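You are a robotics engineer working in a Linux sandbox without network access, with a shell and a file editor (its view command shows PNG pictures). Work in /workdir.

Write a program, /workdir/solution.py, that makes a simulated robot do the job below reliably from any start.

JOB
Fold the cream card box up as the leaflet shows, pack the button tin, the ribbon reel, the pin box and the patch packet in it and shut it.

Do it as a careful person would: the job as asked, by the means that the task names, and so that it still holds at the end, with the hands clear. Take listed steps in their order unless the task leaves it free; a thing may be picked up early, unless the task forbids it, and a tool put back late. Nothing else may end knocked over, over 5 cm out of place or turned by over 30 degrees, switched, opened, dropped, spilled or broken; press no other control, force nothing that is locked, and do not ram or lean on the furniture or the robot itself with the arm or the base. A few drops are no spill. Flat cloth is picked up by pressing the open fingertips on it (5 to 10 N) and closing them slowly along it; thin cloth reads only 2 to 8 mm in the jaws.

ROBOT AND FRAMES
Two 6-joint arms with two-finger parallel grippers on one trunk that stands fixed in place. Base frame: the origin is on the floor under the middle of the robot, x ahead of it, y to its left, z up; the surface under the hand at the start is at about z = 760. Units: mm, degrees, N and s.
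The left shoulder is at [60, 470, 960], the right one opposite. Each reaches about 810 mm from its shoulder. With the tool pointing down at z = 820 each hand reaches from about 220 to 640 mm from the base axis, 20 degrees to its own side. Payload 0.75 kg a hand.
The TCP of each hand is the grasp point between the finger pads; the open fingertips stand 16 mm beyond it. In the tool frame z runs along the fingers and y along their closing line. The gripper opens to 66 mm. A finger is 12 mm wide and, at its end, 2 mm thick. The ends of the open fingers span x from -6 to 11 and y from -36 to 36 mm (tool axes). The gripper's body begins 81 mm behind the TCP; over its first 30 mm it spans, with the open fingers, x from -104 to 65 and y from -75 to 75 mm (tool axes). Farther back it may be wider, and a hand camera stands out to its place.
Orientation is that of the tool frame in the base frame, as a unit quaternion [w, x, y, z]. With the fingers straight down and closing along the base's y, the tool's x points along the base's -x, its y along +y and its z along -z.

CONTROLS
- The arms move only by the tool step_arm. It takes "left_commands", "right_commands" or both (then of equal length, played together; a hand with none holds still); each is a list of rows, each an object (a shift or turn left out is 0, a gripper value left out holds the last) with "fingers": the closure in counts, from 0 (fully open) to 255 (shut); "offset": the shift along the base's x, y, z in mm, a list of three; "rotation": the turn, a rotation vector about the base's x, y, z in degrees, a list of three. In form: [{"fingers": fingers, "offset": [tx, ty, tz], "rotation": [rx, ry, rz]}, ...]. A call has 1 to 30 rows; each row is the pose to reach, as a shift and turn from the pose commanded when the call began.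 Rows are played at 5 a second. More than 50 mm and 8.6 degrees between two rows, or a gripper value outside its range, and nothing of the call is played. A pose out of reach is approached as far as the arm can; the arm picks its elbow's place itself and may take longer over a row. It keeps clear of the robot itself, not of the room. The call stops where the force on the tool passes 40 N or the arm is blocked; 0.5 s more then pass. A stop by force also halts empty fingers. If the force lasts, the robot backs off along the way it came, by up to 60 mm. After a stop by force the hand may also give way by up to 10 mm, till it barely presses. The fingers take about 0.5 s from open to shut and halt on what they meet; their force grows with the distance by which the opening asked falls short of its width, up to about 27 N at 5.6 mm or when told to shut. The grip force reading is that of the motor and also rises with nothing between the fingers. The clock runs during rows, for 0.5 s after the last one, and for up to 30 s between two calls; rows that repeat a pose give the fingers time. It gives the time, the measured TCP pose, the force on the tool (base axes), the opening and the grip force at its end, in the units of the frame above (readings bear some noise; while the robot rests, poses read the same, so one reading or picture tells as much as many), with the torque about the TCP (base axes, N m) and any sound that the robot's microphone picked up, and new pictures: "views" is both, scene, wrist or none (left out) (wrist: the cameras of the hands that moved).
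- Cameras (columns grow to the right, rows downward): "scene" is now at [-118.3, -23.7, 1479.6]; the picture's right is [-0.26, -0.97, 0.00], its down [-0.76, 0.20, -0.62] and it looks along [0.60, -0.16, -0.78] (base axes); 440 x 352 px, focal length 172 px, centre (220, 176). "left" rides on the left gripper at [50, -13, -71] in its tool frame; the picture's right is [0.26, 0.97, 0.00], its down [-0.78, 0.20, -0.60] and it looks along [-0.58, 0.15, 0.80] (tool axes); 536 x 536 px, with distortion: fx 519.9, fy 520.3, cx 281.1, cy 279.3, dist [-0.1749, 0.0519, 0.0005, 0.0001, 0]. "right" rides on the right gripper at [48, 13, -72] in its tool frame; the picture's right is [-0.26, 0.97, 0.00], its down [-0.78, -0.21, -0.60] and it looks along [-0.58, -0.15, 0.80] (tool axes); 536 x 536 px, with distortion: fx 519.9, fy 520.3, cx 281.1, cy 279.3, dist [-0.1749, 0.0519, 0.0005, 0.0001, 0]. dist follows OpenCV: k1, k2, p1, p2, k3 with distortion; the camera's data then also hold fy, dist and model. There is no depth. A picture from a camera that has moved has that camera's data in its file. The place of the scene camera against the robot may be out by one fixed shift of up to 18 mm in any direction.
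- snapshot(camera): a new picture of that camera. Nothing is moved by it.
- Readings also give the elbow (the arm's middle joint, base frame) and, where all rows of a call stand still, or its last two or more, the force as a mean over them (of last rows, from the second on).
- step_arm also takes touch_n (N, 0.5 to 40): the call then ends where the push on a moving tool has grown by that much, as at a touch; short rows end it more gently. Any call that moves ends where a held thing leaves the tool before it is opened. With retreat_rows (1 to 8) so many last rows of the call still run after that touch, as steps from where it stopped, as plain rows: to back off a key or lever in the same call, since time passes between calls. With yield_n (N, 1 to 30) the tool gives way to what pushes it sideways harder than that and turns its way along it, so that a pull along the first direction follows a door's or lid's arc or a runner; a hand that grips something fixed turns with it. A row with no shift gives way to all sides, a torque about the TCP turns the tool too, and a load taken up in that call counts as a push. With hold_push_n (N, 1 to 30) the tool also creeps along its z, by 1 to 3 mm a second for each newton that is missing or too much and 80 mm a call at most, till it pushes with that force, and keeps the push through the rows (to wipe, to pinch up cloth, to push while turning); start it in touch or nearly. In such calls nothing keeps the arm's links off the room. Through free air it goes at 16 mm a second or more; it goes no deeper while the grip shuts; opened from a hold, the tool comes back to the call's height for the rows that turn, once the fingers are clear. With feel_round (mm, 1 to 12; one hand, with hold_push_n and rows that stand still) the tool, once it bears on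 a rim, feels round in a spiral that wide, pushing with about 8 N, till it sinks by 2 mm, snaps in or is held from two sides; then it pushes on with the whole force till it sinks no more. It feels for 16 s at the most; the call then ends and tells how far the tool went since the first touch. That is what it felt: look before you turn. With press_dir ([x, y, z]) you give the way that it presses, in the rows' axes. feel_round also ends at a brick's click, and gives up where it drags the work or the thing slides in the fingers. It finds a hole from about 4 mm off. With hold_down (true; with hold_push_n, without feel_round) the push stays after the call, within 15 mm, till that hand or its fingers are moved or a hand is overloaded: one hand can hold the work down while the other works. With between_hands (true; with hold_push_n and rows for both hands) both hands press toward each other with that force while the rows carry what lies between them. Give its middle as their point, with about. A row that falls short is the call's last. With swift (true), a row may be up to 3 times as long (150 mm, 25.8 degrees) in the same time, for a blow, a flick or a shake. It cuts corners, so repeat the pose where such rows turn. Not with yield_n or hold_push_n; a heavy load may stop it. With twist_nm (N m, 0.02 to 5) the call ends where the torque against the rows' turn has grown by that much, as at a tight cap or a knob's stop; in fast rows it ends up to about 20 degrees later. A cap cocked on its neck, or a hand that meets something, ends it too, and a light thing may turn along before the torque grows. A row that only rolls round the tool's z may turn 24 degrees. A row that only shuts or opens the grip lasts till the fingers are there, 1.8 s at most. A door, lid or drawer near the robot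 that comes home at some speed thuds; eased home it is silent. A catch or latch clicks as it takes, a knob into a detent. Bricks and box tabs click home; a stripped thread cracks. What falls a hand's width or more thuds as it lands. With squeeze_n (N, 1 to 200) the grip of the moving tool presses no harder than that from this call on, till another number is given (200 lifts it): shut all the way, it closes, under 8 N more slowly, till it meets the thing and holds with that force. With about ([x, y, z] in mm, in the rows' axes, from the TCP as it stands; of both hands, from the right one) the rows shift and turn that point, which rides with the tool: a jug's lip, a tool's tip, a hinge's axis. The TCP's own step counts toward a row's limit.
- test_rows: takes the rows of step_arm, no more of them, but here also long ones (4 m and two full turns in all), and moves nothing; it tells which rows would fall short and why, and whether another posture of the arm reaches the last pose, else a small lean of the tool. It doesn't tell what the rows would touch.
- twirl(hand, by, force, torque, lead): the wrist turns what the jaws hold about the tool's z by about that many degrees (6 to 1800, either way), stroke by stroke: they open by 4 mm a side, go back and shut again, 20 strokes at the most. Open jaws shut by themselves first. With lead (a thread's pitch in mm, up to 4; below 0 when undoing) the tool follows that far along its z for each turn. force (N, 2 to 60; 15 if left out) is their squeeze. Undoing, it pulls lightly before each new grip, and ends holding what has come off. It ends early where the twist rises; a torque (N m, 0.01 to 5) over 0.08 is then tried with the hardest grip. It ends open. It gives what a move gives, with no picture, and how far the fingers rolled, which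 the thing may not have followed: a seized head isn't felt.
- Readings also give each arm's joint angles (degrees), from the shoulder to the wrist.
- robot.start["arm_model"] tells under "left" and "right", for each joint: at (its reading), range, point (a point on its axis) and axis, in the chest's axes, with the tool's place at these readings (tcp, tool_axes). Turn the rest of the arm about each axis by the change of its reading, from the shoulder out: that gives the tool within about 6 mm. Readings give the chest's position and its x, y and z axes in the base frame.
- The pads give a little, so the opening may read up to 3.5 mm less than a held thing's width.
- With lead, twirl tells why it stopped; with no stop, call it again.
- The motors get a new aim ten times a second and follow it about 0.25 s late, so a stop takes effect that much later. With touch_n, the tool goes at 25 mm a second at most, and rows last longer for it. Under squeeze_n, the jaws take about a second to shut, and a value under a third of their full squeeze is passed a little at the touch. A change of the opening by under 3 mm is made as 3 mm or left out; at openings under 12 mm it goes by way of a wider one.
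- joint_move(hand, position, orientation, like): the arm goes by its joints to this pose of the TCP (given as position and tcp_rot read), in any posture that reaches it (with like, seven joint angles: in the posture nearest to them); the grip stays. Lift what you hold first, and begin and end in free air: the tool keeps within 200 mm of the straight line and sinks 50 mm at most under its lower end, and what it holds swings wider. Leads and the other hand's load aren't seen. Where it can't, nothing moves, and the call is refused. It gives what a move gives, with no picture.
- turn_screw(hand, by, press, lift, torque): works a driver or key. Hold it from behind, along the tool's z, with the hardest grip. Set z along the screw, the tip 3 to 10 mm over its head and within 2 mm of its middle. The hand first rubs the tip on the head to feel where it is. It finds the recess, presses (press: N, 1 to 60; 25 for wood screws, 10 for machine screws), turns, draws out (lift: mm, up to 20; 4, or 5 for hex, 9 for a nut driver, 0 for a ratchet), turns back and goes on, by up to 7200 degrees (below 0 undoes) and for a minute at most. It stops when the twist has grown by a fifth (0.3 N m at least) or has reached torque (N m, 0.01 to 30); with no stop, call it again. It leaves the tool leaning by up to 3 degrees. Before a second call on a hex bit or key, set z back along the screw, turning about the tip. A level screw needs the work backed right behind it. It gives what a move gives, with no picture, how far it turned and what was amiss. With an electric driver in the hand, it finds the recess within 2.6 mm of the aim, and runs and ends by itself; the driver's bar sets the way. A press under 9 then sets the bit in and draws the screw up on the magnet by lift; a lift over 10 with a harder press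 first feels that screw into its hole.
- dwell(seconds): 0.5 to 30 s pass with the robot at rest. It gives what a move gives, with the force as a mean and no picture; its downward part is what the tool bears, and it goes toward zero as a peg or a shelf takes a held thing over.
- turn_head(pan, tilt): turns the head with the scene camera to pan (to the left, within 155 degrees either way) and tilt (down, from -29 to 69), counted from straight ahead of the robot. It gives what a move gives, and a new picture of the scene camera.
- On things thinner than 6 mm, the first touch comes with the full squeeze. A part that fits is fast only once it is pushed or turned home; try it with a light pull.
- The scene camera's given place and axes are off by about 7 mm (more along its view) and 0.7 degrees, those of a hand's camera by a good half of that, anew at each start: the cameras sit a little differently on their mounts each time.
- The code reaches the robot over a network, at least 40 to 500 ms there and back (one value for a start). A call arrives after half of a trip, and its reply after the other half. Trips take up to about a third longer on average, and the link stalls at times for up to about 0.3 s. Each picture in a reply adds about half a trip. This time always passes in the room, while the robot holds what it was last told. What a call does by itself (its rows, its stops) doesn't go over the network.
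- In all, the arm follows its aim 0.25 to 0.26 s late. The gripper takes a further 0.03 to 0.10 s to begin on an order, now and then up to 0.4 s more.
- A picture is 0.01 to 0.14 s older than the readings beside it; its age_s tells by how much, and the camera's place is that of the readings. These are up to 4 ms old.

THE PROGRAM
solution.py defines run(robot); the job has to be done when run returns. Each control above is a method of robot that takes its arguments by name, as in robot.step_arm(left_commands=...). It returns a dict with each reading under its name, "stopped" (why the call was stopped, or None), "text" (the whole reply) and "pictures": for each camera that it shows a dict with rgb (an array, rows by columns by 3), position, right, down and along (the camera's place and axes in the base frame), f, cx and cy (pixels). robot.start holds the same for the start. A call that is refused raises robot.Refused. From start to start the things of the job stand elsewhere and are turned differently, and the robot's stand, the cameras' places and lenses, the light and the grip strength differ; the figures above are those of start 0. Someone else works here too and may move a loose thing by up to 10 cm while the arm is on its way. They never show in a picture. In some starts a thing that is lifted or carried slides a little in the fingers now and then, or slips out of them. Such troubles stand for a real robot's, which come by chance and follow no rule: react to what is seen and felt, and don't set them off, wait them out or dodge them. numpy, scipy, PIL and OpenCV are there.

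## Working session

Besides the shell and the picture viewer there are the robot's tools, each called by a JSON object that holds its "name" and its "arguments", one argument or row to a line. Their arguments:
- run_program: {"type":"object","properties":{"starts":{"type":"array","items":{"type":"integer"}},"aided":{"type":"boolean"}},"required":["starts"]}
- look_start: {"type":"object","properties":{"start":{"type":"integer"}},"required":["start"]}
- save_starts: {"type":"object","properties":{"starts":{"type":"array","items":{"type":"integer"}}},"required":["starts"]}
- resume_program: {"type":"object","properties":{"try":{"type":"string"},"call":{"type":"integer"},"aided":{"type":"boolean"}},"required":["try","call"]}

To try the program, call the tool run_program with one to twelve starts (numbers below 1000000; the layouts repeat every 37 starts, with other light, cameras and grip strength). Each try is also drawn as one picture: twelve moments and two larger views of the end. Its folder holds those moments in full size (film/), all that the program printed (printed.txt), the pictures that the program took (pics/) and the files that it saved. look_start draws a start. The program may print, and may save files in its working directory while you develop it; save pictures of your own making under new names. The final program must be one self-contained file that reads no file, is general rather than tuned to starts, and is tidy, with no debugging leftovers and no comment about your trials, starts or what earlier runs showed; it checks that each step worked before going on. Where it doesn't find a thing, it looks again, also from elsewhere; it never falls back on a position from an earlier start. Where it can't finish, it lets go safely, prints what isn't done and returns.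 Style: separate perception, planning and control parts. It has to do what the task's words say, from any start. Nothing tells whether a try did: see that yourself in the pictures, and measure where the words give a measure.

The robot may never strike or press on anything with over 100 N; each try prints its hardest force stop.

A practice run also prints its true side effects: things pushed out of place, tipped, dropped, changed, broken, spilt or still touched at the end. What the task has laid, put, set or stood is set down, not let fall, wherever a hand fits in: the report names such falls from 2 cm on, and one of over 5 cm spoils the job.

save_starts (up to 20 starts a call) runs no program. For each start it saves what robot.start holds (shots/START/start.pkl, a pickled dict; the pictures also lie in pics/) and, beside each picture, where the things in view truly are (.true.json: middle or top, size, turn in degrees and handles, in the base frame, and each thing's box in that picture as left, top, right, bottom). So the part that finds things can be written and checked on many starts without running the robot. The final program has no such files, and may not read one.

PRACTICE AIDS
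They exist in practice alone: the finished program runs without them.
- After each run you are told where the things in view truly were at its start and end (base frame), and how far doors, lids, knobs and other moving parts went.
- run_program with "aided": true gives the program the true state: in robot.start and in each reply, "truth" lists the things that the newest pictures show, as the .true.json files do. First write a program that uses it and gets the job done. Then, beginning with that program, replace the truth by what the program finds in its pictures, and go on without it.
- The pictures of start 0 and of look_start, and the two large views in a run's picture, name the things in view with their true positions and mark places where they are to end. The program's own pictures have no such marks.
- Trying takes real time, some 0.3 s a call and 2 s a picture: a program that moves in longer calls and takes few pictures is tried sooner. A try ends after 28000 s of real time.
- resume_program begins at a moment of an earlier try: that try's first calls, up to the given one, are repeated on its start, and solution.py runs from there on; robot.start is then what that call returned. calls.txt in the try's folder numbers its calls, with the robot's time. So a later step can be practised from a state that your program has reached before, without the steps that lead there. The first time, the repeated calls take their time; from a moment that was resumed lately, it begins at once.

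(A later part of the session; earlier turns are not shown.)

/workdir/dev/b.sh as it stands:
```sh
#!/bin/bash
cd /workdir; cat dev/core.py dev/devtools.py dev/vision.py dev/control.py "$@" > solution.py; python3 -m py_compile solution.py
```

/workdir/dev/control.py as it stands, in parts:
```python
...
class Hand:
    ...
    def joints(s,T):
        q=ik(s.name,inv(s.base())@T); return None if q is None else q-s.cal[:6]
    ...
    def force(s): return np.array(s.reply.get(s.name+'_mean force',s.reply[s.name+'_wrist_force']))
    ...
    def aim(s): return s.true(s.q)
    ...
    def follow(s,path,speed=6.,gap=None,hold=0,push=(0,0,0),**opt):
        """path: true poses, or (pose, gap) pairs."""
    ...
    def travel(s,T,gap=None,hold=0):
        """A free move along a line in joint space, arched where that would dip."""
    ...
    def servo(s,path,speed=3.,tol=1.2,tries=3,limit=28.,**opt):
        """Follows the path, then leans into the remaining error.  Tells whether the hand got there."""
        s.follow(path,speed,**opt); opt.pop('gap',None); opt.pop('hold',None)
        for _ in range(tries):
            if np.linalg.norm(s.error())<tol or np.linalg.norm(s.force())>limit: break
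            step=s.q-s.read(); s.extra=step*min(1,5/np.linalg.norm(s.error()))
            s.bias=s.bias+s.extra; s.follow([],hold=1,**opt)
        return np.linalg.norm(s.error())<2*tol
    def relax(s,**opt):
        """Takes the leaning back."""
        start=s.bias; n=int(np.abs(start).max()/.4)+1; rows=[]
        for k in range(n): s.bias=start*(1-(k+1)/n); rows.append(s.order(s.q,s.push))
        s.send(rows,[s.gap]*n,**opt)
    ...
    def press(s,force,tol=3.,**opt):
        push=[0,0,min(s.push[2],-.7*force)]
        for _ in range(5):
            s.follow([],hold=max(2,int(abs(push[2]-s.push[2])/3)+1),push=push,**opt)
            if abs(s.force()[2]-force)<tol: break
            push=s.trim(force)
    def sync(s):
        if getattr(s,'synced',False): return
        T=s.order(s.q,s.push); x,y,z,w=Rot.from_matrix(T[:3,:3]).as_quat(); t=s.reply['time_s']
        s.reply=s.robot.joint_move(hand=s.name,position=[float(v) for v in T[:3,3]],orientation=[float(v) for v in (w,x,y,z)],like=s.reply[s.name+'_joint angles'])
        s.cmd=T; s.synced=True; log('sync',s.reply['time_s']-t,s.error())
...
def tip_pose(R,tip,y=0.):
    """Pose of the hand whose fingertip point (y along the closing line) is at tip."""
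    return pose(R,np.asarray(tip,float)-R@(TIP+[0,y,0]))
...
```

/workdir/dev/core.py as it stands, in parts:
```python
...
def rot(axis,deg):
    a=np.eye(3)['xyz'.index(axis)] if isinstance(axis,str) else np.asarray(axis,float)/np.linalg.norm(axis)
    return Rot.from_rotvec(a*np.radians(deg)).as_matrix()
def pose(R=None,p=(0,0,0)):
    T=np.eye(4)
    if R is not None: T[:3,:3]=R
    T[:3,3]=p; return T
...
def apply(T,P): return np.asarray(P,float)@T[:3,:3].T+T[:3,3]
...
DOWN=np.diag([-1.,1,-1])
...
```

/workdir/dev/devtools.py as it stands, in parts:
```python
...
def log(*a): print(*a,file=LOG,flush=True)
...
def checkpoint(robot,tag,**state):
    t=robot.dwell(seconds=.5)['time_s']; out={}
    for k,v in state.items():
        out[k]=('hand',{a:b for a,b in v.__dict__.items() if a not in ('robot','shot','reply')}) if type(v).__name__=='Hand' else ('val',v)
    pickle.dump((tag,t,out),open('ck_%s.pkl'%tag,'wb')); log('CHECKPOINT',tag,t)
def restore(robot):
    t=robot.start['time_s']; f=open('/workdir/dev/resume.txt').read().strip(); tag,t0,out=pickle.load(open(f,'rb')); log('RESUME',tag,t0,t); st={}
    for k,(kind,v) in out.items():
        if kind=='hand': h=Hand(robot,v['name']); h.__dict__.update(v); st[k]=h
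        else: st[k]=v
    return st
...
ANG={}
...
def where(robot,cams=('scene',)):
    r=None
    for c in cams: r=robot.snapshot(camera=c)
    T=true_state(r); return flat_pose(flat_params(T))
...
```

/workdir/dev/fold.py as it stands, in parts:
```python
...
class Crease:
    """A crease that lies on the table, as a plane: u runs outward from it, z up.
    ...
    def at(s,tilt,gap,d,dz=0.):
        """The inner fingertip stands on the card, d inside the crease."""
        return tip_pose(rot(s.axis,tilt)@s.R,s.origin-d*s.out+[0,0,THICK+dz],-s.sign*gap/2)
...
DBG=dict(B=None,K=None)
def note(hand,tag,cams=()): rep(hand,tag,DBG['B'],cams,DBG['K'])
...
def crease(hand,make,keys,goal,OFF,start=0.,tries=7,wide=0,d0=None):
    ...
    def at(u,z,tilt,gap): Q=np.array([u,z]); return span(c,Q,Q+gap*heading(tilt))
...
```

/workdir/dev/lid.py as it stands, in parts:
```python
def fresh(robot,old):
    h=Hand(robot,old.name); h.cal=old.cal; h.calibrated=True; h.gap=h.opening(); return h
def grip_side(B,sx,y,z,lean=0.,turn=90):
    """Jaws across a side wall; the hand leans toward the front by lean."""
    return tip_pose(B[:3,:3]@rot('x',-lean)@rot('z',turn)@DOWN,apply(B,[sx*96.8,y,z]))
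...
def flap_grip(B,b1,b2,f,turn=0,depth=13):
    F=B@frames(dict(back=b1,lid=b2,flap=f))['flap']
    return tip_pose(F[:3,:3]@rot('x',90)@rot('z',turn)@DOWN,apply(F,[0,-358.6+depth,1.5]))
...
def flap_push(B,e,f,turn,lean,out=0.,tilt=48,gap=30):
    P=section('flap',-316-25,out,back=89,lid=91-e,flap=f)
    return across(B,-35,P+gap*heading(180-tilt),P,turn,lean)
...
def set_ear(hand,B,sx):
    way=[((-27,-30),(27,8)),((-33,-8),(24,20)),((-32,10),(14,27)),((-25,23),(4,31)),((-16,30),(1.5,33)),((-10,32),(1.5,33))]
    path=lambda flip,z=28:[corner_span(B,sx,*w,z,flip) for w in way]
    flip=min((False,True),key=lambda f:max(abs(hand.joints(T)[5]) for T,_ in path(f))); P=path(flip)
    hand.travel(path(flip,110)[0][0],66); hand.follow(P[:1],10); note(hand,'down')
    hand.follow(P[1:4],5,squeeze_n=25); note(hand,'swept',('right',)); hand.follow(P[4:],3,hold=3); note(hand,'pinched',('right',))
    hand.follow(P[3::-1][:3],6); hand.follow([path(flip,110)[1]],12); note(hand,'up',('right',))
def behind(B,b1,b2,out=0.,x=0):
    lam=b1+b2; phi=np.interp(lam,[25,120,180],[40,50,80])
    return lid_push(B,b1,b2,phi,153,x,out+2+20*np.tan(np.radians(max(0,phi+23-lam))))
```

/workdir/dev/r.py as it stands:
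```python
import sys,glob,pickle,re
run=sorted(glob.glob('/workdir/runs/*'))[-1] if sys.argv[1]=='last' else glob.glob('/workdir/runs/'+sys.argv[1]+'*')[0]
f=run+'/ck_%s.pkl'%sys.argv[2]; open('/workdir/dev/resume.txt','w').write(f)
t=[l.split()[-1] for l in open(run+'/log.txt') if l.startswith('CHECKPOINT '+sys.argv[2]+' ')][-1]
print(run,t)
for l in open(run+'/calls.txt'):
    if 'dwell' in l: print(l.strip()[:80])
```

```bash
cd /workdir; cat > dev/e25.py <<'E'
def run(robot):
    st=restore(robot); R,L,OFF,B=fresh(robot,st['R']),st['L'],st['OFF'],st['B']; DBG['B']=B=OFF@where(robot,('right','scene'))
    DBG['K']=['back','lid','flap','wing+','wing-']
    L.relax(); L.follow([],gap=30,hold=3); L.follow([L.aim@pose(None,[0,0,-110])],12); DBG['B']=B=OFF@where(robot,('left','scene'))
    T=grip_side(B,-1,38,36,40,90); log('left',L.joints(T))
    L.travel(T@pose(None,[0,0,-100]),30); L.servo([T],8); L.follow([],gap=0,hold=5,squeeze_n=27); L.press(12); note(L,'anchor',('left',))
    T=behind(B,25,0,12)
    R.sync(); R.travel(pose(None,[0,-30,130])@T,0); R.follow([pose(None,[0,-30,20])@T,T],10)
    for part in (((35,0),(45,2),(55,4),(65,6),(75,8),(85,10),(90,14),(90,22)),((90,30),),((90,35),),((90,40),)):
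        R.follow([behind(B,*a) for a in part],8); note(R,'%d/%d'%part[-1],('scene',))
    L.relax(); L.follow([],gap=30,hold=3); L.follow([L.aim@pose(None,[0,0,-110])],12); note(R,'Lout',('scene',))
    checkpoint(robot,'lout',R=R,L=L,OFF=OFF,B=B)
    B1=OFF@where(robot,('left','scene'))
    if np.linalg.norm(B1[:3,3]-B[:3,3])>20: return
    for part in (((90,48),(90,56)),((90,64),(90,70)),((89,76),),((89,82),),((89,88),),((90,93),)):
        R.follow([behind(B,*a) for a in part],6); note(R,'%d/%d'%part[-1],('scene',))
        if R.force()[2]>15: break
    R.press(12); note(R,'press',('scene',))
    R.follow([pose(None,[0,0,90])@R.aim],8); note(R,'up',('scene',)); robot.dwell(seconds=10); note(R,'end',('scene','right'))
E
dev/b.sh dev/fold.py dev/lid.py dev/e25.py;  python3 dev/r.py 054 raised | tail -1
```

```text
838 1227.5 s dwell
```

{"name": "resume_program", "arguments": {
  "try": "054_start19",
  "call": 838,
  "aided": true
}}

```text
start 19: the program ran to its end; ended at 1314 s after 51 calls; force stops 0; side effects: kit lid is still touched; picture: runs/056_start19/film.png
truly, at the start (base frame, mm): cream card box middle [395.0, -300.0, 761.0], turned 180.0 degrees; button tin middle [425.0, 136.0, 774.0], turned -106.0 degrees; cream card box inside top [395.0, -302.0, 763.0], turned 180.0 degrees; ribbon reel middle [319.0, 77.0, 774.0], turned -106.0 degrees; pin box middle [402.0, 53.0, 773.0], turned -106.0 degrees; patch packet middle [342.0, 160.0, 774.0], turned -106.0 degrees; cream card box left side middle [517.0, -300.0, 761.0], turned to -0.0 degrees (shut 90.0, open 0.0); cream card box front wall middle [395.0, -183.0, 761.0], turned to -0.0 degrees (shut 90.0, open 0.0); cream card box back wall middle [395.0, -418.0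, 761.0], turned to -0.0 degrees (shut 90.0, open 0.0); cream card box left front ear middle [517.0, -183.0, 761.0], turned to -0.0 degrees (shut 90.0, open 0.0); cream card box wall top middle [395.0, -154.0, 761.0], turned to 0.0 degrees (shut 90.0, open 0.0); cream card box left back ear middle [517.0, -417.0, 761.0], turned to 0.0 degrees (shut 90.0, open 0.0); cream card box right side middle [273.0, -300.0, 761.0], turned to 0.0 degrees (shut 90.0, open 0.0); leaflet middle [673.0, -370.0, 893.0], turned -97.0 degrees; cream card box inner wall middle [395.0, -126.0, 761.0], turned to 0.0 degrees (shut 90.0, open 0.0); wooden tray middle [372.0, 107.0, 766.0], turned -106.0 degrees
truly, at the end (base frame, mm): cream card box middle [394.0, -107.0, 761.0], turned -175.0 degrees; button tin middle [425.0, 137.0, 774.0], turned -106.0 degrees; cream card box inside top [394.0, -108.0, 763.0], turned -175.0 degrees; ribbon reel middle [319.0, 77.0, 774.0], turned -106.0 degrees; pin box middle [402.0, 54.0, 773.0], turned -106.0 degrees; patch packet middle [342.0, 160.0, 774.0], turned -106.0 degrees; cream card box lid flap middle [397.0, -142.0, 971.0], turned to 92.8 degrees (shut 90.0, open 0.0); cream card box right lid wing middle [303.0, -174.0, 893.0], turned to 76.9 degrees (shut 90.0, open 0.0); cream card box lid middle [401.0, -186.0, 895.0], turned to 28.6 degrees (shut 90.0, open 0.0); cream card box right side middle [297.0, -114.0, 787.0], turned to 88.7 degrees (shut 90.0, open 0.0); cream card box wall top middle [387.0, -18.0, 813.0], turned to 81.7 degrees (shut 90.0, open 0.0); cream card box inner wall middle [387.0, -22.0, 788.0], turned to 97.4 degrees (shut 90.0, open 0.0); cream card box front wall middle [387.0, -15.0, 787.0], turned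 to 89.5 degrees (shut 90.0, open 0.0); cream card box left side middle [491.0, -99.0, 787.0], turned to 88.7 degrees (shut 90.0, open 0.0); wooden tray middle [372.0, 107.0, 766.0], turned -105.0 degrees; leaflet middle [673.0, -370.0, 893.0], turned -97.0 degrees
truly, parts that move: cream card box left side turns from 90 (shut) to 0 (open) degrees: -0 at the start, -0 to 91.5 on the way, 88.7 at the end; cream card box front wall turns from 90 (shut) to 0 (open) degrees: -0 at the start, -0 to 89.5 on the way, 89.5 at the end; cream card box back wall turns from 90 (shut) to 0 (open) degrees: -0 at the start, -0 to 90.5 on the way, 90.5 at the end; cream card box left front ear turns from 90 (shut) to 0 (open) degrees: -0 at the start, -0 to -0 on the way, -0 at the end; cream card box wall top turns from 90 (shut) to 0 (open) degrees: 0 at the start, 0 to 85.5 on the way, 81.7 at the end; cream card box left back ear turns from 90 (shut) to 0 (open) degrees: 0 at the start, 0 to 90.1 on the way, 90.1 at the end; cream card box right side turns from 90 (shut) to 0 (open) degrees: 0 at the start, 0 to 91.4 on the way, 88.7 at the end; cream card box inner wall turns from 90 (shut) to 0 (open) degrees: 0 at the start, 0 to 97.4 on the way, 97.4 at the end
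```

```bash
cd /workdir; cat $(ls -d runs/* | tail -1)/log.txt | cut -c1-220; python3 dev/r.py last lout | tail -2
```

```text
RESUME raised 1227.5 1227.5
left [ -66.8   58.6   52.4  -20.8   31.4 -150.9]
anchor [-89.0 38.7 56.4] [-89.0 38.7 56.4] F [2.4 -4.9 11.9] g0.0/9.9 (0.3 8.8 0.1|-0.0 -0.2 -0.3) flap=92.4 lid=-1.1 wing+=83.9 wing-=86.4 back=25.1
sync 25.299999999999955 [0.7 1.1 3.9]
90/22 [1.2 -39.4 196.7] [1.2 -39.4 196.7] F [0.8 -0.7 1.5] g0.0/7.9 (0.2 9.5 0.0|0.2 -0.2 -0.2) flap=92.4 lid=18.1 wing+=83.9 wing-=86.4 back=25.1
90/30 [1.5 -20.3 187.0] [1.5 -20.3 187.0] F [-0.2 -1.7 0.8] g0.0/8.2 (0.3 9.4 0.1|-0.5 -0.2 -0.2) flap=92.4 lid=26.1 wing+=83.9 wing-=86.4 back=25.1
90/35 [0.8 -8.2 179.2] [0.8 -8.2 179.2] F [-1.8 -1.5 0.4] g0.0/8.0 (0.3 9.7 -0.1|0.2 -0.2 -0.1) flap=92.4 lid=31.6 wing+=83.9 wing-=86.4 back=25.1
90/40 [0.5 1.7 171.8] [0.5 1.7 171.8] F [-1.9 -2.6 -0.6] g0.0/8.0 (0.3 9.7 0.1|0.3 -0.2 -0.1) flap=92.4 lid=36.2 wing+=83.9 wing-=86.4 back=25.1
Lout [0.5 1.7 171.8] [0.5 1.7 171.8] F [-1.9 -2.6 -0.6] g0.0/8.0 (2.2 14.9 -0.1|-0.1 0.1 2.5) flap=92.7 lid=35.0 wing+=83.9 wing-=86.4 back=25.1
CHECKPOINT lout 1287.8
90/56 [5.3 30.0 148.5] [5.3 30.0 148.5] F [-4.0 -6.1 11.9] g0.0/8.2 (6.1 44.6 -0.7|0.3 0.3 1.2) flap=92.4 lid=40.2 wing+=83.5 wing-=85.7 back=25.1
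90/70 [16.9 44.9 138.8] [16.9 44.9 138.8] F [-8.8 -12.6 32.1] g0.0/8.3 (15.4 67.7 -0.5|0.2 0.1 4.3) flap=111.0 lid=40.3 wing+=81.4 wing-=81.4 back=25.1
press [16.8 46.0 138.1] [16.8 46.0 138.1] F [-5.0 -10.9 34.7] g0.0/8.3 (15.5 67.7 -0.6|0.1 0.2 4.3) flap=110.5 lid=40.6 wing+=75.1 wing-=76.9 back=25.1
up [0.1 50.1 197.5] [0.1 50.1 197.5] F [-0.2 0.2 -2.6] g0.0/7.5 (1.5 117.6 0.2|-0.3 0.0 -1.2) flap=92.8 lid=28.6 wing+=75.3 wing-=76.9 back=25.1
end [0.1 50.1 197.5] [0.1 50.1 197.5] F [-0.2 0.2 -2.6] g0.0/7.5 (1.4 118.0 -0.3|0.1 -0.0 -1.4) flap=92.8 lid=28.6 wing+=75.3 wing-=76.9 back=25.1
872 1287.8 s dwell
887 1313.4 s dwell
```

```bash
cd /workdir; cat > dev/e26.py <<'E'
def run(robot):
    st=restore(robot); R,L,OFF,B=fresh(robot,st['R']),st['L'],st['OFF'],st['B']; DBG['B']=B=OFF@where(robot,('right','scene'))
    R.follow([],gap=30,hold=3); R.follow([pose(None,[0,0,80])@R.aim],15); R.sync()
    for n in ('wing+','wing-'):
        R.travel(pose(None,[0,0,90])@Crease(B,n).at(0,66,47),66)
        crease(R,lambda B:Crease(B,n),[n],175,OFF,start=85,tries=1)
    DBG['K']=['back','lid','flap','wing+','wing-','side+','side-']; DBG['B']=B=OFF@where(robot,('right','scene')); R.synced=False; R.sync()
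    for sx in (-1,1): set_ear(R,B,sx)
    DBG['B']=B=OFF@where(robot,('right','scene'))
    R.travel(pose(None,[0,0,80])@flap_grip(B,0,0,92),30); R.servo([flap_grip(B,0,0,92)],8); R.follow([],gap=0,hold=5,squeeze_n=27)
    R.follow([flap_grip(B,*a) for a in ((8,0,88),(16,0,82),(26,0,76),(40,0,72),(55,0,70),(68,0,68),(80,0,58))],10,hold=10)
    R.follow([flap_grip(B,*a) for a in ((50,0,86),(35,0,101))],10)
    R.follow([],gap=30,hold=3); R.follow([R.aim@pose(None,[0,0,-60])],10); note(R,'free',('right','scene'))
    L.relax(); L.follow([],gap=30,hold=3); L.follow([L.aim@pose(None,[0,0,-80])],12); DBG['B']=B=OFF@where(robot,('left','scene'))
    checkpoint(robot,'raised',R=R,L=L,OFF=OFF,B=B)
    def top(z): return tip_pose(B[:3,:3]@rot('x',-50)@DOWN,apply(B,[-97,38,z]))
    log(L.joints(top(55))); L.follow([(top(100),0)],12); L.servo([top(60)],6); L.follow([top(54)],2); L.press(14); note(L,'anchor',('left',))
    T=behind(B,25,0,12)
    R.travel(pose(None,[0,-30,130])@T,0); R.follow([pose(None,[0,-30,20])@T,T],10)
    for part in (((35,0),(45,2),(55,4),(65,6),(75,8),(85,10),(90,14),(90,22),(90,32)),((90,40),),((90,48),),((90,55),)):
        R.follow([behind(B,*a) for a in part],8); note(R,'%d/%d'%part[-1],('scene',))
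    L.relax(); L.follow([L.aim@pose(None,[0,0,-110])],12); note(R,'Lout',('left','scene'))
    checkpoint(robot,'lout',R=R,L=L,OFF=OFF,B=B)
    if ANG['lid']<45: return
    for part in (((90,64),(90,70)),((89,76),),((89,82),),((89,88),),((90,93),)):
        R.follow([behind(B,*a) for a in part],6); note(R,'%d/%d'%part[-1],('scene',))
        if R.force()[2]>15: break
    R.press(12); note(R,'press',('scene',))
    R.follow([pose(None,[0,0,90])@R.aim],8); note(R,'up',('scene',)); robot.dwell(seconds=10); note(R,'end',('scene','right'))
E
dev/b.sh dev/fold.py dev/lid.py dev/e26.py;  python3 dev/r.py 053 pinch | tail -1
```

```text
807 1178.8 s dwell
```

{"name": "resume_program", "arguments": {
  "try": "053_start19",
  "call": 787,
  "aided": true
}}

```text
start 19: the program ran to its end; ended at 1343 s after 122 calls; force stops 0; side effects: kit lid is still touched; picture: runs/057_start19/film.png
truly, at the start (base frame, mm): cream card box middle [395.0, -300.0, 761.0], turned 180.0 degrees; button tin middle [425.0, 136.0, 774.0], turned -106.0 degrees; cream card box inside top [395.0, -302.0, 763.0], turned 180.0 degrees; ribbon reel middle [319.0, 77.0, 774.0], turned -106.0 degrees; pin box middle [402.0, 53.0, 773.0], turned -106.0 degrees; patch packet middle [342.0, 160.0, 774.0], turned -106.0 degrees; cream card box left side middle [517.0, -300.0, 761.0], turned to -0.0 degrees (shut 90.0, open 0.0); cream card box front wall middle [395.0, -183.0, 761.0], turned to -0.0 degrees (shut 90.0, open 0.0); cream card box back wall middle [395.0, -418.0, 761.0], turned to -0.0 degrees (shut 90.0, open 0.0); cream card box left front ear middle [517.0, -183.0, 761.0], turned to -0.0 degrees (shut 90.0, open 0.0); cream card box wall top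 middle [395.0, -154.0, 761.0], turned to 0.0 degrees (shut 90.0, open 0.0); cream card box left back ear middle [517.0, -417.0, 761.0], turned to 0.0 degrees (shut 90.0, open 0.0); cream card box right side middle [273.0, -300.0, 761.0], turned to 0.0 degrees (shut 90.0, open 0.0); leaflet middle [673.0, -370.0, 893.0], turned -97.0 degrees; cream card box inner wall middle [395.0, -126.0, 761.0], turned to 0.0 degrees (shut 90.0, open 0.0); wooden tray middle [372.0, 107.0, 766.0], turned -106.0 degrees
truly, at the end (base frame, mm): cream card box middle [398.0, -188.0, 762.0], turned -175.0 degrees; button tin middle [425.0, 136.0, 774.0], turned -106.0 degrees; ribbon reel middle [319.0, 77.0, 774.0], turned -106.0 degrees; pin box middle [402.0, 53.0, 773.0], turned -106.0 degrees; patch packet middle [342.0, 160.0, 774.0], turned -106.0 degrees; cream card box lid flap middle [394.0, -140.0, 906.0], turned to 87.6 degrees (shut 90.0, open 0.0); cream card box lid middle [401.0, -221.0, 867.0], turned to 59.2 degrees (shut 90.0, open 0.0); cream card box right front ear middle [324.0, -106.0, 787.0], turned to 89.6 degrees (shut 90.0, open 0.0); cream card box right lid wing middle [310.0, -213.0, 854.0], turned to 96.1 degrees (shut 90.0, open 0.0); cream card box wall top middle [391.0, -100.0, 813.0], turned to 89.9 degrees (shut 90.0, open 0.0); cream card box front wall middle [391.0, -97.0, 787.0], turned to 89.4 degrees (shut 90.0, open 0.0); cream card box inner wall middle [391.0, -104.0, 787.0], turned to 89.3 degrees (shut 90.0, open 0.0); cream card box right side middle [302.0, -196.0, 787.0], turned to 89.8 degrees (shut 90.0, open 0.0); cream card box left side middle [494.0, -180.0, 787.0], turned to 90.3 degrees (shut 90.0, open 0.0); cream card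 box back wall middle [406.0, -283.0, 787.0], turned to 81.2 degrees (shut 90.0, open 0.0); cream card box left back ear middle [473.0, -270.0, 787.0], turned to 90.4 degrees (shut 90.0, open 0.0)
truly, parts that move: cream card box left side turns from 90 (shut) to 0 (open) degrees: -0 at the start, -0 to 90.9 on the way, 90.3 at the end; cream card box front wall turns from 90 (shut) to 0 (open) degrees: -0 at the start, -0 to 90.2 on the way, 89.4 at the end; cream card box back wall turns from 90 (shut) to 0 (open) degrees: -0 at the start, -0 to 90.5 on the way, 81.2 at the end; cream card box left front ear turns from 90 (shut) to 0 (open) degrees: -0 at the start, -0 to 89.6 on the way, 89.6 at the end; cream card box wall top turns from 90 (shut) to 0 (open) degrees: 0 at the start, 0 to 91.1 on the way, 89.9 at the end; cream card box left back ear turns from 90 (shut) to 0 (open) degrees: 0 at the start, 0 to 167.3 on the way, 90.4 at the end; cream card box right side turns from 90 (shut) to 0 (open) degrees: 0 at the start, 0 to 90 on the way, 89.8 at the end; cream card box inner wall turns from 90 (shut) to 0 (open) degrees: 0 at the start, 0 to 93.7 on the way, 89.3 at the end
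```

```bash
cd /workdir; cat $(ls -d runs/* | tail -1)/log.txt | cut -c1-220; python3 dev/r.py last lout | tail -3
```

```text
RESUME pinch 1145.8 1145.8
sync 0.900000000000091 [0.1 0.4 2.4]
--- ['wing+']
SHORT right hand out of reach, approached as far as the arm can: row 10 (row 10: the arm can't take that pose from this posture; short by 4.0 mm a
SHORT right hand out of reach, approached as far as the arm can: row 2 (row 2: the arm can't take that pose from this posture; short by 3.0 mm and
d48 | 107 g+2.2 N25 P-5 | 120 g+7.7 N20 P-4 | 155 g-0.7 N16 P+1 | 172 g+1.1 N22 P+3 => got 175 rest 100.0 moved [8.2 6.8 2.7]
--- ['wing-']
d48 | 123 g-1.6 N25 P+2 | 142 g-1.2 N24 P+3 | 158 g-2.2 N22 P-0 | 171 g-0.5 N27 P-2 => got 175 rest 96.3 moved [-0.1 -0.  -0.1]
sync 1.5 [4.3 0.  3.4]
down [-70.2 -118.0 28.0] [-124.0 -80.0 27.9] F [1.1 0.7 1.0] g65.9/0.0 (-5.2 4.0 -0.0|-0.0 -0.1 0.5) flap=92.1 side-=89.2 wing+=99.6 wing-=96.3 side+=88.9
swept [-71.8 -66.8 27.1] [-101.1 -58.5 27.2] F [-2.5 -2.6 -0.1] g30.4/0.4 (-5.3 4.0 -0.0|-0.1 -0.1 0.5) flap=92.1 side-=89.2 wing+=99.6 wing-=96.3 side+=88.9
pinched [-85.1 -57.0 28.6] [-97.5 -55.9 28.6] F [3.0 1.5 -1.7] g12.4/0.4 (-3.5 6.0 0.2|-0.0 -0.1 1.4) flap=92.1 side-=90.0 wing+=99.5 wing-=96.2 side+=88.9
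up [-64.4 -97.1 109.6] [-121.2 -68.8 109.6] F [-0.6 0.6 -3.1] g63.4/0.1 (-4.0 5.5 0.2|-0.0 -0.1 1.1) flap=92.1 side-=90.0 wing+=99.5 wing-=96.2 side+=88.9
down [122.9 -81.2 28.8] [70.9 -117.4 28.6] F [0.1 1.5 1.4] g63.4/0.1 (-4.3 5.3 0.2|-0.1 -0.1 1.0) flap=92.1 side-=90.0 wing+=99.5 wing-=96.2 side+=88.9
swept [99.1 -64.3 27.3] [78.4 -69.7 27.1] F [0.0 -1.3 0.5] g21.4/1.9 (-5.0 4.4 0.5|-0.0 -0.4 0.5) flap=92.1 side-=90.0 wing+=99.5 wing-=96.2 side+=90.5
pinched [97.2 -57.1 26.3] [85.2 -58.2 26.4] F [-3.6 -2.1 0.4] g12.1/0.0 (-5.9 3.4 0.2|-0.0 -0.1 -0.0) flap=92.1 side-=90.0 wing+=99.5 wing-=96.2 side+=90.9
up [119.8 -69.1 110.3] [63.0 -96.8 110.3] F [0.1 -0.3 -2.3] g63.2/0.1 (-5.8 3.4 0.1|-0.0 -0.1 -0.1) flap=92.1 side-=90.0 wing+=99.5 wing-=96.2 side+=90.3
free [-0.4 -221.4 202.9] [-0.5 -200.6 181.4] F [1.3 -0.3 -2.2] g29.9/0.1 (-5.1 4.4 -0.0|0.1 -0.0 0.7) flap=92.5 side-=90.0 lid=-0.8 wing+=99.5 wing-=96.2 back=25.4 side+=90.3
CHECKPOINT raised 1275.7
[-65.2  54.1  62.7 -46.1  20.5 -34.7]
anchor [-97.4 37.1 53.8] [-97.4 37.1 53.8] F [0.9 -3.3 13.1] g0.0/21.2 (-5.3 4.0 0.3|0.1 -0.2 0.5) flap=92.4 side-=90.0 lid=-0.9 wing+=99.5 wing-=96.2 back=25.4 side+=90.3
90/32 [-0.5 -16.4 182.4] [-0.5 -16.4 182.4] F [-2.1 -3.2 -1.0] g0.0/0.4 (-5.3 4.3 0.0|0.1 -0.0 0.5) flap=92.4 side-=89.8 lid=30.0 wing+=99.5 wing-=96.2 back=90.5 side+=90.3
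90/40 [-0.1 1.4 170.7] [-0.1 1.4 170.7] F [-2.5 -1.2 0.6] g0.0/0.7 (-5.3 4.3 -0.1|0.0 0.0 0.5) flap=92.4 side-=89.8 lid=38.0 wing+=99.5 wing-=96.2 back=90.5 side+=90.3
90/48 [-0.1 17.6 156.1] [-0.1 17.6 156.1] F [-3.7 -2.5 0.4] g0.0/0.5 (-5.3 4.3 -0.1|0.0 -0.0 0.5) flap=92.4 side-=89.8 lid=46.2 wing+=99.5 wing-=96.2 back=90.5 side+=90.3
90/55 [0.1 30.2 142.2] [0.1 30.2 142.2] F [-2.2 -3.1 0.4] g0.0/0.6 (-5.3 4.3 -0.0|0.0 -0.0 0.5) flap=92.4 side-=89.8 lid=53.2 wing+=99.5 wing-=96.2 back=90.5 side+=90.3
Lout [0.1 30.2 142.2] [0.1 30.2 142.2] F [-2.2 -3.1 0.4] g0.0/0.6 (-7.8 15.9 -0.1|-0.0 0.0 -1.1) flap=92.4 side-=89.8 lid=50.9 wing+=99.5 wing-=96.2 back=90.5 side+=90.3
CHECKPOINT lout 1315.3
90/70 [0.2 50.9 107.6] [0.2 50.9 107.6] F [-2.0 -2.5 0.9] g0.0/0.3 (-7.2 18.0 -0.1|-0.0 0.1 -0.9) flap=92.4 side-=89.8 lid=66.4 wing+=99.5 wing-=96.2 back=90.5 side+=90.3
89/76 [-0.2 54.5 95.6] [-0.2 54.5 95.6] F [-2.0 -1.8 1.9] g0.0/0.5 (-7.2 18.2 -0.3|0.0 0.1 -0.8) flap=92.3 side-=89.8 lid=71.4 wing+=99.5 wing-=96.2 back=90.5 side+=90.3
89/82 [2.6 58.6 87.2] [2.6 58.6 87.2] F [-6.0 -4.1 11.4] g0.0/1.1 (-4.6 20.6 -0.3|0.1 0.0 -1.0) flap=92.1 side-=89.8 lid=74.9 wing+=99.5 wing-=96.2 back=90.5 side+=90.3
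89/88 [8.2 63.6 87.3] [8.2 63.6 87.3] F [-9.6 -9.2 29.1] g0.0/0.7 (0.4 25.4 -0.4|0.2 0.0 -0.9) flap=92.0 side-=89.8 lid=74.9 wing+=99.5 wing-=96.2 back=90.5 side+=90.3
press [8.4 63.7 87.0] [8.4 63.7 87.0] F [-8.0 -8.7 31.5] g0.0/0.6 (0.4 25.6 -0.4|0.0 0.1 -0.8) flap=92.1 side-=89.8 lid=75.0 wing+=99.4 wing-=96.2 back=90.5 side+=90.3
up [-0.5 58.9 153.7] [-0.5 58.9 153.7] F [0.3 -0.3 -2.1] g0.0/0.4 (-4.5 37.5 -0.1|0.0 -0.0 0.1) flap=87.6 side-=89.8 lid=59.5 wing+=99.4 wing-=96.1 back=81.6 side+=90.3
end [-0.5 58.9 153.7] [-0.5 58.9 153.7] F [0.3 -0.3 -2.1] g0.0/0.4 (-4.5 37.6 -0.0|-0.0 -0.1 0.2) flap=87.6 side-=89.8 lid=59.2 wing+=99.4 wing-=96.1 back=81.2 side+=90.3
869 1275.7 s dwell
890 1315.3 s dwell
907 1342.7 s dwell
```

```bash
cd /workdir; cat > dev/e27.py <<'E'
def run(robot):
    st=restore(robot); R,L,OFF=st['R'],st['L'],st['OFF']; DBG['K']=['back','lid','flap','wing+','wing-']; B=st['B']
    DBG['B']=B=OFF@where(robot,('left','right','scene'))
    R.follow([behind(B,90,b,x=30) for b in (55,62,68)],5); note(R,'68',('scene',))
    DBG['B']=B=OFF@where(robot,('left','right','scene')); e=180-ANG['back']-ANG['lid']
    P=lambda *a,**k: flap_push(B,*a,0,0,**k)
    L.travel(P(e,90)[0]@pose(None,[0,0,-70]),30); L.follow([P(e,90,out=5)],10); L.servo([P(e,108)],3,limit=15); note(L,'f',('scene',))
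    for e2 in (18,14,10,8):
        L.servo([P(e2,108-(18-e2))],3,limit=15); note(L,'e%d'%e2,('scene',))
    R.follow([behind(B,90,b,x=30) for b in (75,82,86)],5); note(R,'86',('scene',))
    L.relax(); L.follow([L.aim@pose(None,[0,0,-90])],8)
    R.follow([behind(B,90,93,x=30)],3); R.press(12); note(R,'press',('left','scene',))
    R.follow([pose(None,[0,0,90])@R.aim],5); note(R,'up',('scene',)); robot.dwell(seconds=10); note(R,'end',('scene','right'))
E
dev/b.sh dev/fold.py dev/lid.py dev/e27.py;  python3 dev/r.py 057 lout | tail -1
```

```text
907 1342.7 s dwell
```

{"name": "resume_program", "arguments": {
  "try": "057_start19",
  "call": 890,
  "aided": true
}}

```text
start 19: the program ran to its end; ended at 1374 s after 44 calls; force stops 0; side effects: none; picture: runs/058_start19/film.png
truly, at the start (base frame, mm): cream card box middle [395.0, -300.0, 761.0], turned 180.0 degrees; button tin middle [425.0, 136.0, 774.0], turned -106.0 degrees; cream card box inside top [395.0, -302.0, 763.0], turned 180.0 degrees; ribbon reel middle [319.0, 77.0, 774.0], turned -106.0 degrees; pin box middle [402.0, 53.0, 773.0], turned -106.0 degrees; patch packet middle [342.0, 160.0, 774.0], turned -106.0 degrees; cream card box left side middle [517.0, -300.0, 761.0], turned to -0.0 degrees (shut 90.0, open 0.0); cream card box front wall middle [395.0, -183.0, 761.0], turned to -0.0 degrees (shut 90.0, open 0.0); cream card box back wall middle [395.0, -418.0, 761.0], turned to -0.0 degrees (shut 90.0, open 0.0); cream card box left front ear middle [517.0, -183.0, 761.0], turned to -0.0 degrees (shut 90.0, open 0.0); cream card box wall top middle [395.0, -154.0, 761.0], turned to 0.0 degrees (shut 90.0, open 0.0); cream card box left back ear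 middle [517.0, -417.0, 761.0], turned to 0.0 degrees (shut 90.0, open 0.0); cream card box right side middle [273.0, -300.0, 761.0], turned to 0.0 degrees (shut 90.0, open 0.0); leaflet middle [673.0, -370.0, 893.0], turned -97.0 degrees; cream card box inner wall middle [395.0, -126.0, 761.0], turned to 0.0 degrees (shut 90.0, open 0.0); wooden tray middle [372.0, 107.0, 766.0], turned -106.0 degrees
truly, at the end (base frame, mm): cream card box middle [424.0, -188.0, 762.0], turned 178.0 degrees; button tin middle [425.0, 136.0, 774.0], turned -106.0 degrees; cream card box inside top [424.0, -189.0, 763.0], turned 178.0 degrees; ribbon reel middle [319.0, 77.0, 774.0], turned -106.0 degrees; pin box middle [402.0, 53.0, 773.0], turned -106.0 degrees; patch packet middle [342.0, 160.0, 774.0], turned -106.0 degrees; cream card box wall top middle [427.0, -99.0, 812.0], turned to 94.8 degrees (shut 90.0, open 0.0); cream card box front wall middle [427.0, -96.0, 787.0], turned to 89.5 degrees (shut 90.0, open 0.0); cream card box lid flap middle [422.0, -248.0, 962.0], turned to 91.8 degrees (shut 90.0, open 0.0); cream card box inner wall middle [427.0, -103.0, 787.0], turned to 84.4 degrees (shut 90.0, open 0.0); cream card box left lid wing middle [509.0, -273.0, 883.0], turned to 99.4 degrees (shut 90.0, open 0.0); cream card box left side middle [520.0, -191.0, 787.0], turned to 90.3 degrees (shut 90.0, open 0.0); cream card box lid middle [420.0, -290.0, 885.0], turned to 54.2 degrees (shut 90.0, open 0.0); cream card box right lid wing middle [331.0, -267.0, 883.0], turned to 96.1 degrees (shut 90.0, open 0.0); cream card box right side middle [327.0, -184.0, 787.0], turned to 89.8 degrees (shut 90.0, open 0.0); wooden tray middle [372.0, 107.0, 766.0], turned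 -106.0 degrees
truly, parts that move: cream card box left side turns from 90 (shut) to 0 (open) degrees: -0 at the start, -0 to 90.9 on the way, 90.3 at the end; cream card box front wall turns from 90 (shut) to 0 (open) degrees: -0 at the start, -0 to 90.3 on the way, 89.5 at the end; cream card box back wall turns from 90 (shut) to 0 (open) degrees: -0 at the start, -0 to 90.5 on the way, 90.3 at the end; cream card box left front ear turns from 90 (shut) to 0 (open) degrees: -0 at the start, -0 to -0 on the way, -0 at the end; cream card box wall top turns from 90 (shut) to 0 (open) degrees: 0 at the start, 0 to 95 on the way, 94.8 at the end; cream card box left back ear turns from 90 (shut) to 0 (open) degrees: 0 at the start, 0 to 167.3 on the way, 91.5 at the end; cream card box right side turns from 90 (shut) to 0 (open) degrees: 0 at the start, 0 to 90 on the way, 89.8 at the end; cream card box inner wall turns from 90 (shut) to 0 (open) degrees: 0 at the start, 0 to 93.7 on the way, 84.4 at the end
```

```bash
cd /workdir; cat $(ls -d runs/* | tail -1)/log.txt | cut -c1-220
```

```text
RESUME lout 1315.3 1315.3
68 [31.0 48.2 113.2] [31.0 48.2 113.2] F [-2.4 -1.6 1.0] g0.0/0.0 (17.2 22.4 -0.0|0.0 -0.1 -9.1) flap=92.4 lid=63.4 wing-=96.2 back=90.5
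f [-35.6 47.3 125.5] [-35.6 67.5 103.2] F [-0.7 2.4 0.0] g30.1/0.5 (-4.4 3.3 -0.1|-0.1 0.1 3.6) flap=110.2 lid=63.3 wing-=96.2 back=90.5
e18 [-35.8 56.3 97.8] [-36.1 76.8 75.7] F [-3.3 4.6 1.3] g30.1/0.3 (-4.4 -0.5 -0.0|-0.0 -0.0 3.0) flap=94.6 lid=73.7 wing-=96.1 back=90.5
e14 [-34.1 56.9 92.8] [-34.2 77.5 70.0] F [1.8 -2.8 5.6] g30.8/2.1 (-4.3 -0.8 -0.2|-0.0 0.1 3.0) flap=93.6 lid=76.0 wing-=96.1 back=89.9
e10 [-33.9 55.2 91.9] [-34.0 76.5 67.2] F [0.7 -2.3 16.2] g32.6/8.6 (-4.3 -0.8 -0.3|0.1 0.0 2.9) flap=91.8 lid=78.2 wing-=96.1 back=87.8
e8 [-33.8 54.8 91.7] [-33.8 76.1 66.8] F [0.1 -2.2 17.6] g32.8/9.7 (-4.3 -0.7 -0.3|0.1 -0.0 2.9) flap=91.7 lid=78.7 wing-=96.1 back=87.3
86 [33.8 61.7 89.4] [33.8 61.7 89.4] F [-15.8 -13.2 25.0] g0.0/1.9 (1.6 3.2 -0.2|-0.0 0.1 4.7) flap=92.8 lid=77.6 wing-=96.1 back=88.7
press [31.3 62.7 46.5] [31.3 62.7 46.5] F [2.1 1.2 14.7] g0.0/0.9 (1.6 5.7 -0.4|0.1 -0.0 3.7) flap=91.7 lid=92.0 wing-=96.1 back=88.7
up [29.3 61.0 137.7] [29.3 61.0 137.7] F [0.4 -0.3 -2.2] g0.0/0.3 (-1.1 3.2 0.2|-0.3 0.0 4.2) flap=91.8 lid=54.2 wing-=96.1 back=88.7 wing+=99.4
end [29.3 61.0 137.7] [29.3 61.0 137.7] F [0.4 -0.3 -2.2] g0.0/0.3 (-1.1 3.2 0.2|-0.3 0.0 4.2) flap=91.8 lid=54.2 wing-=96.1 back=88.7 wing+=99.4
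```

```bash
cd /workdir; ls; wc -l dev/*.py; cat dev/b.sh; cat dev/r.py
```

```text
__pycache__
dev
pics
runs
shots
solution.py
start0
v
   13 dev/an1.py
   16 dev/an2.py
   14 dev/cal1.py
   48 dev/cal2.py
  172 dev/control.py
   49 dev/core.py
   82 dev/devtools.py
   24 dev/e1.py
   20 dev/e10.py
   13 dev/e11.py
    4 dev/e12.py
   14 dev/e13.py
   18 dev/e14.py
    9 dev/e15.py
   10 dev/e16.py
   19 dev/e17.py
   16 dev/e18.py
   24 dev/e19.py
   33 dev/e2.py
   18 dev/e20.py
    4 dev/e21.py
    7 dev/e22.py
   14 dev/e23.py
   11 dev/e24.py
   19 dev/e25.py
   29 dev/e26.py
   13 dev/e27.py
   32 dev/e3.py
   19 dev/e4.py
   15 dev/e5.py
   14 dev/e6.py
   18 dev/e7.py
   16 dev/e8.py
    4 dev/e9.py
   21 dev/fing.py
  168 dev/fold.py
   66 dev/fold_old.py
   15 dev/hinges.py
    9 dev/lay.py
   59 dev/lid.py
    9 dev/m.py
    7 dev/r.py
   16 dev/rect0.py
   35 dev/rect1.py
   17 dev/t1.py
   19 dev/t2.py
    9 dev/t3.py
  130 dev/vision.py
   21 dev/vt.py
 1432 total
#!/bin/bash
cd /workdir; cat dev/core.py dev/devtools.py dev/vision.py dev/control.py "$@" > solution.py; python3 -m py_compile solution.py
import sys,glob,pickle,re
run=sorted(glob.glob('/workdir/runs/*'))[-1] if sys.argv[1]=='last' else glob.glob('/workdir/runs/'+sys.argv[1]+'*')[0]
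f=run+'/ck_%s.pkl'%sys.argv[2]; open('/workdir/dev/resume.txt','w').write(f)
t=[l.split()[-1] for l in open(run+'/log.txt') if l.startswith('CHECKPOINT '+sys.argv[2]+' ')][-1]
print(run,t)
for l in open(run+'/calls.txt'):
    if 'dwell' in l: print(l.strip()[:80])
```

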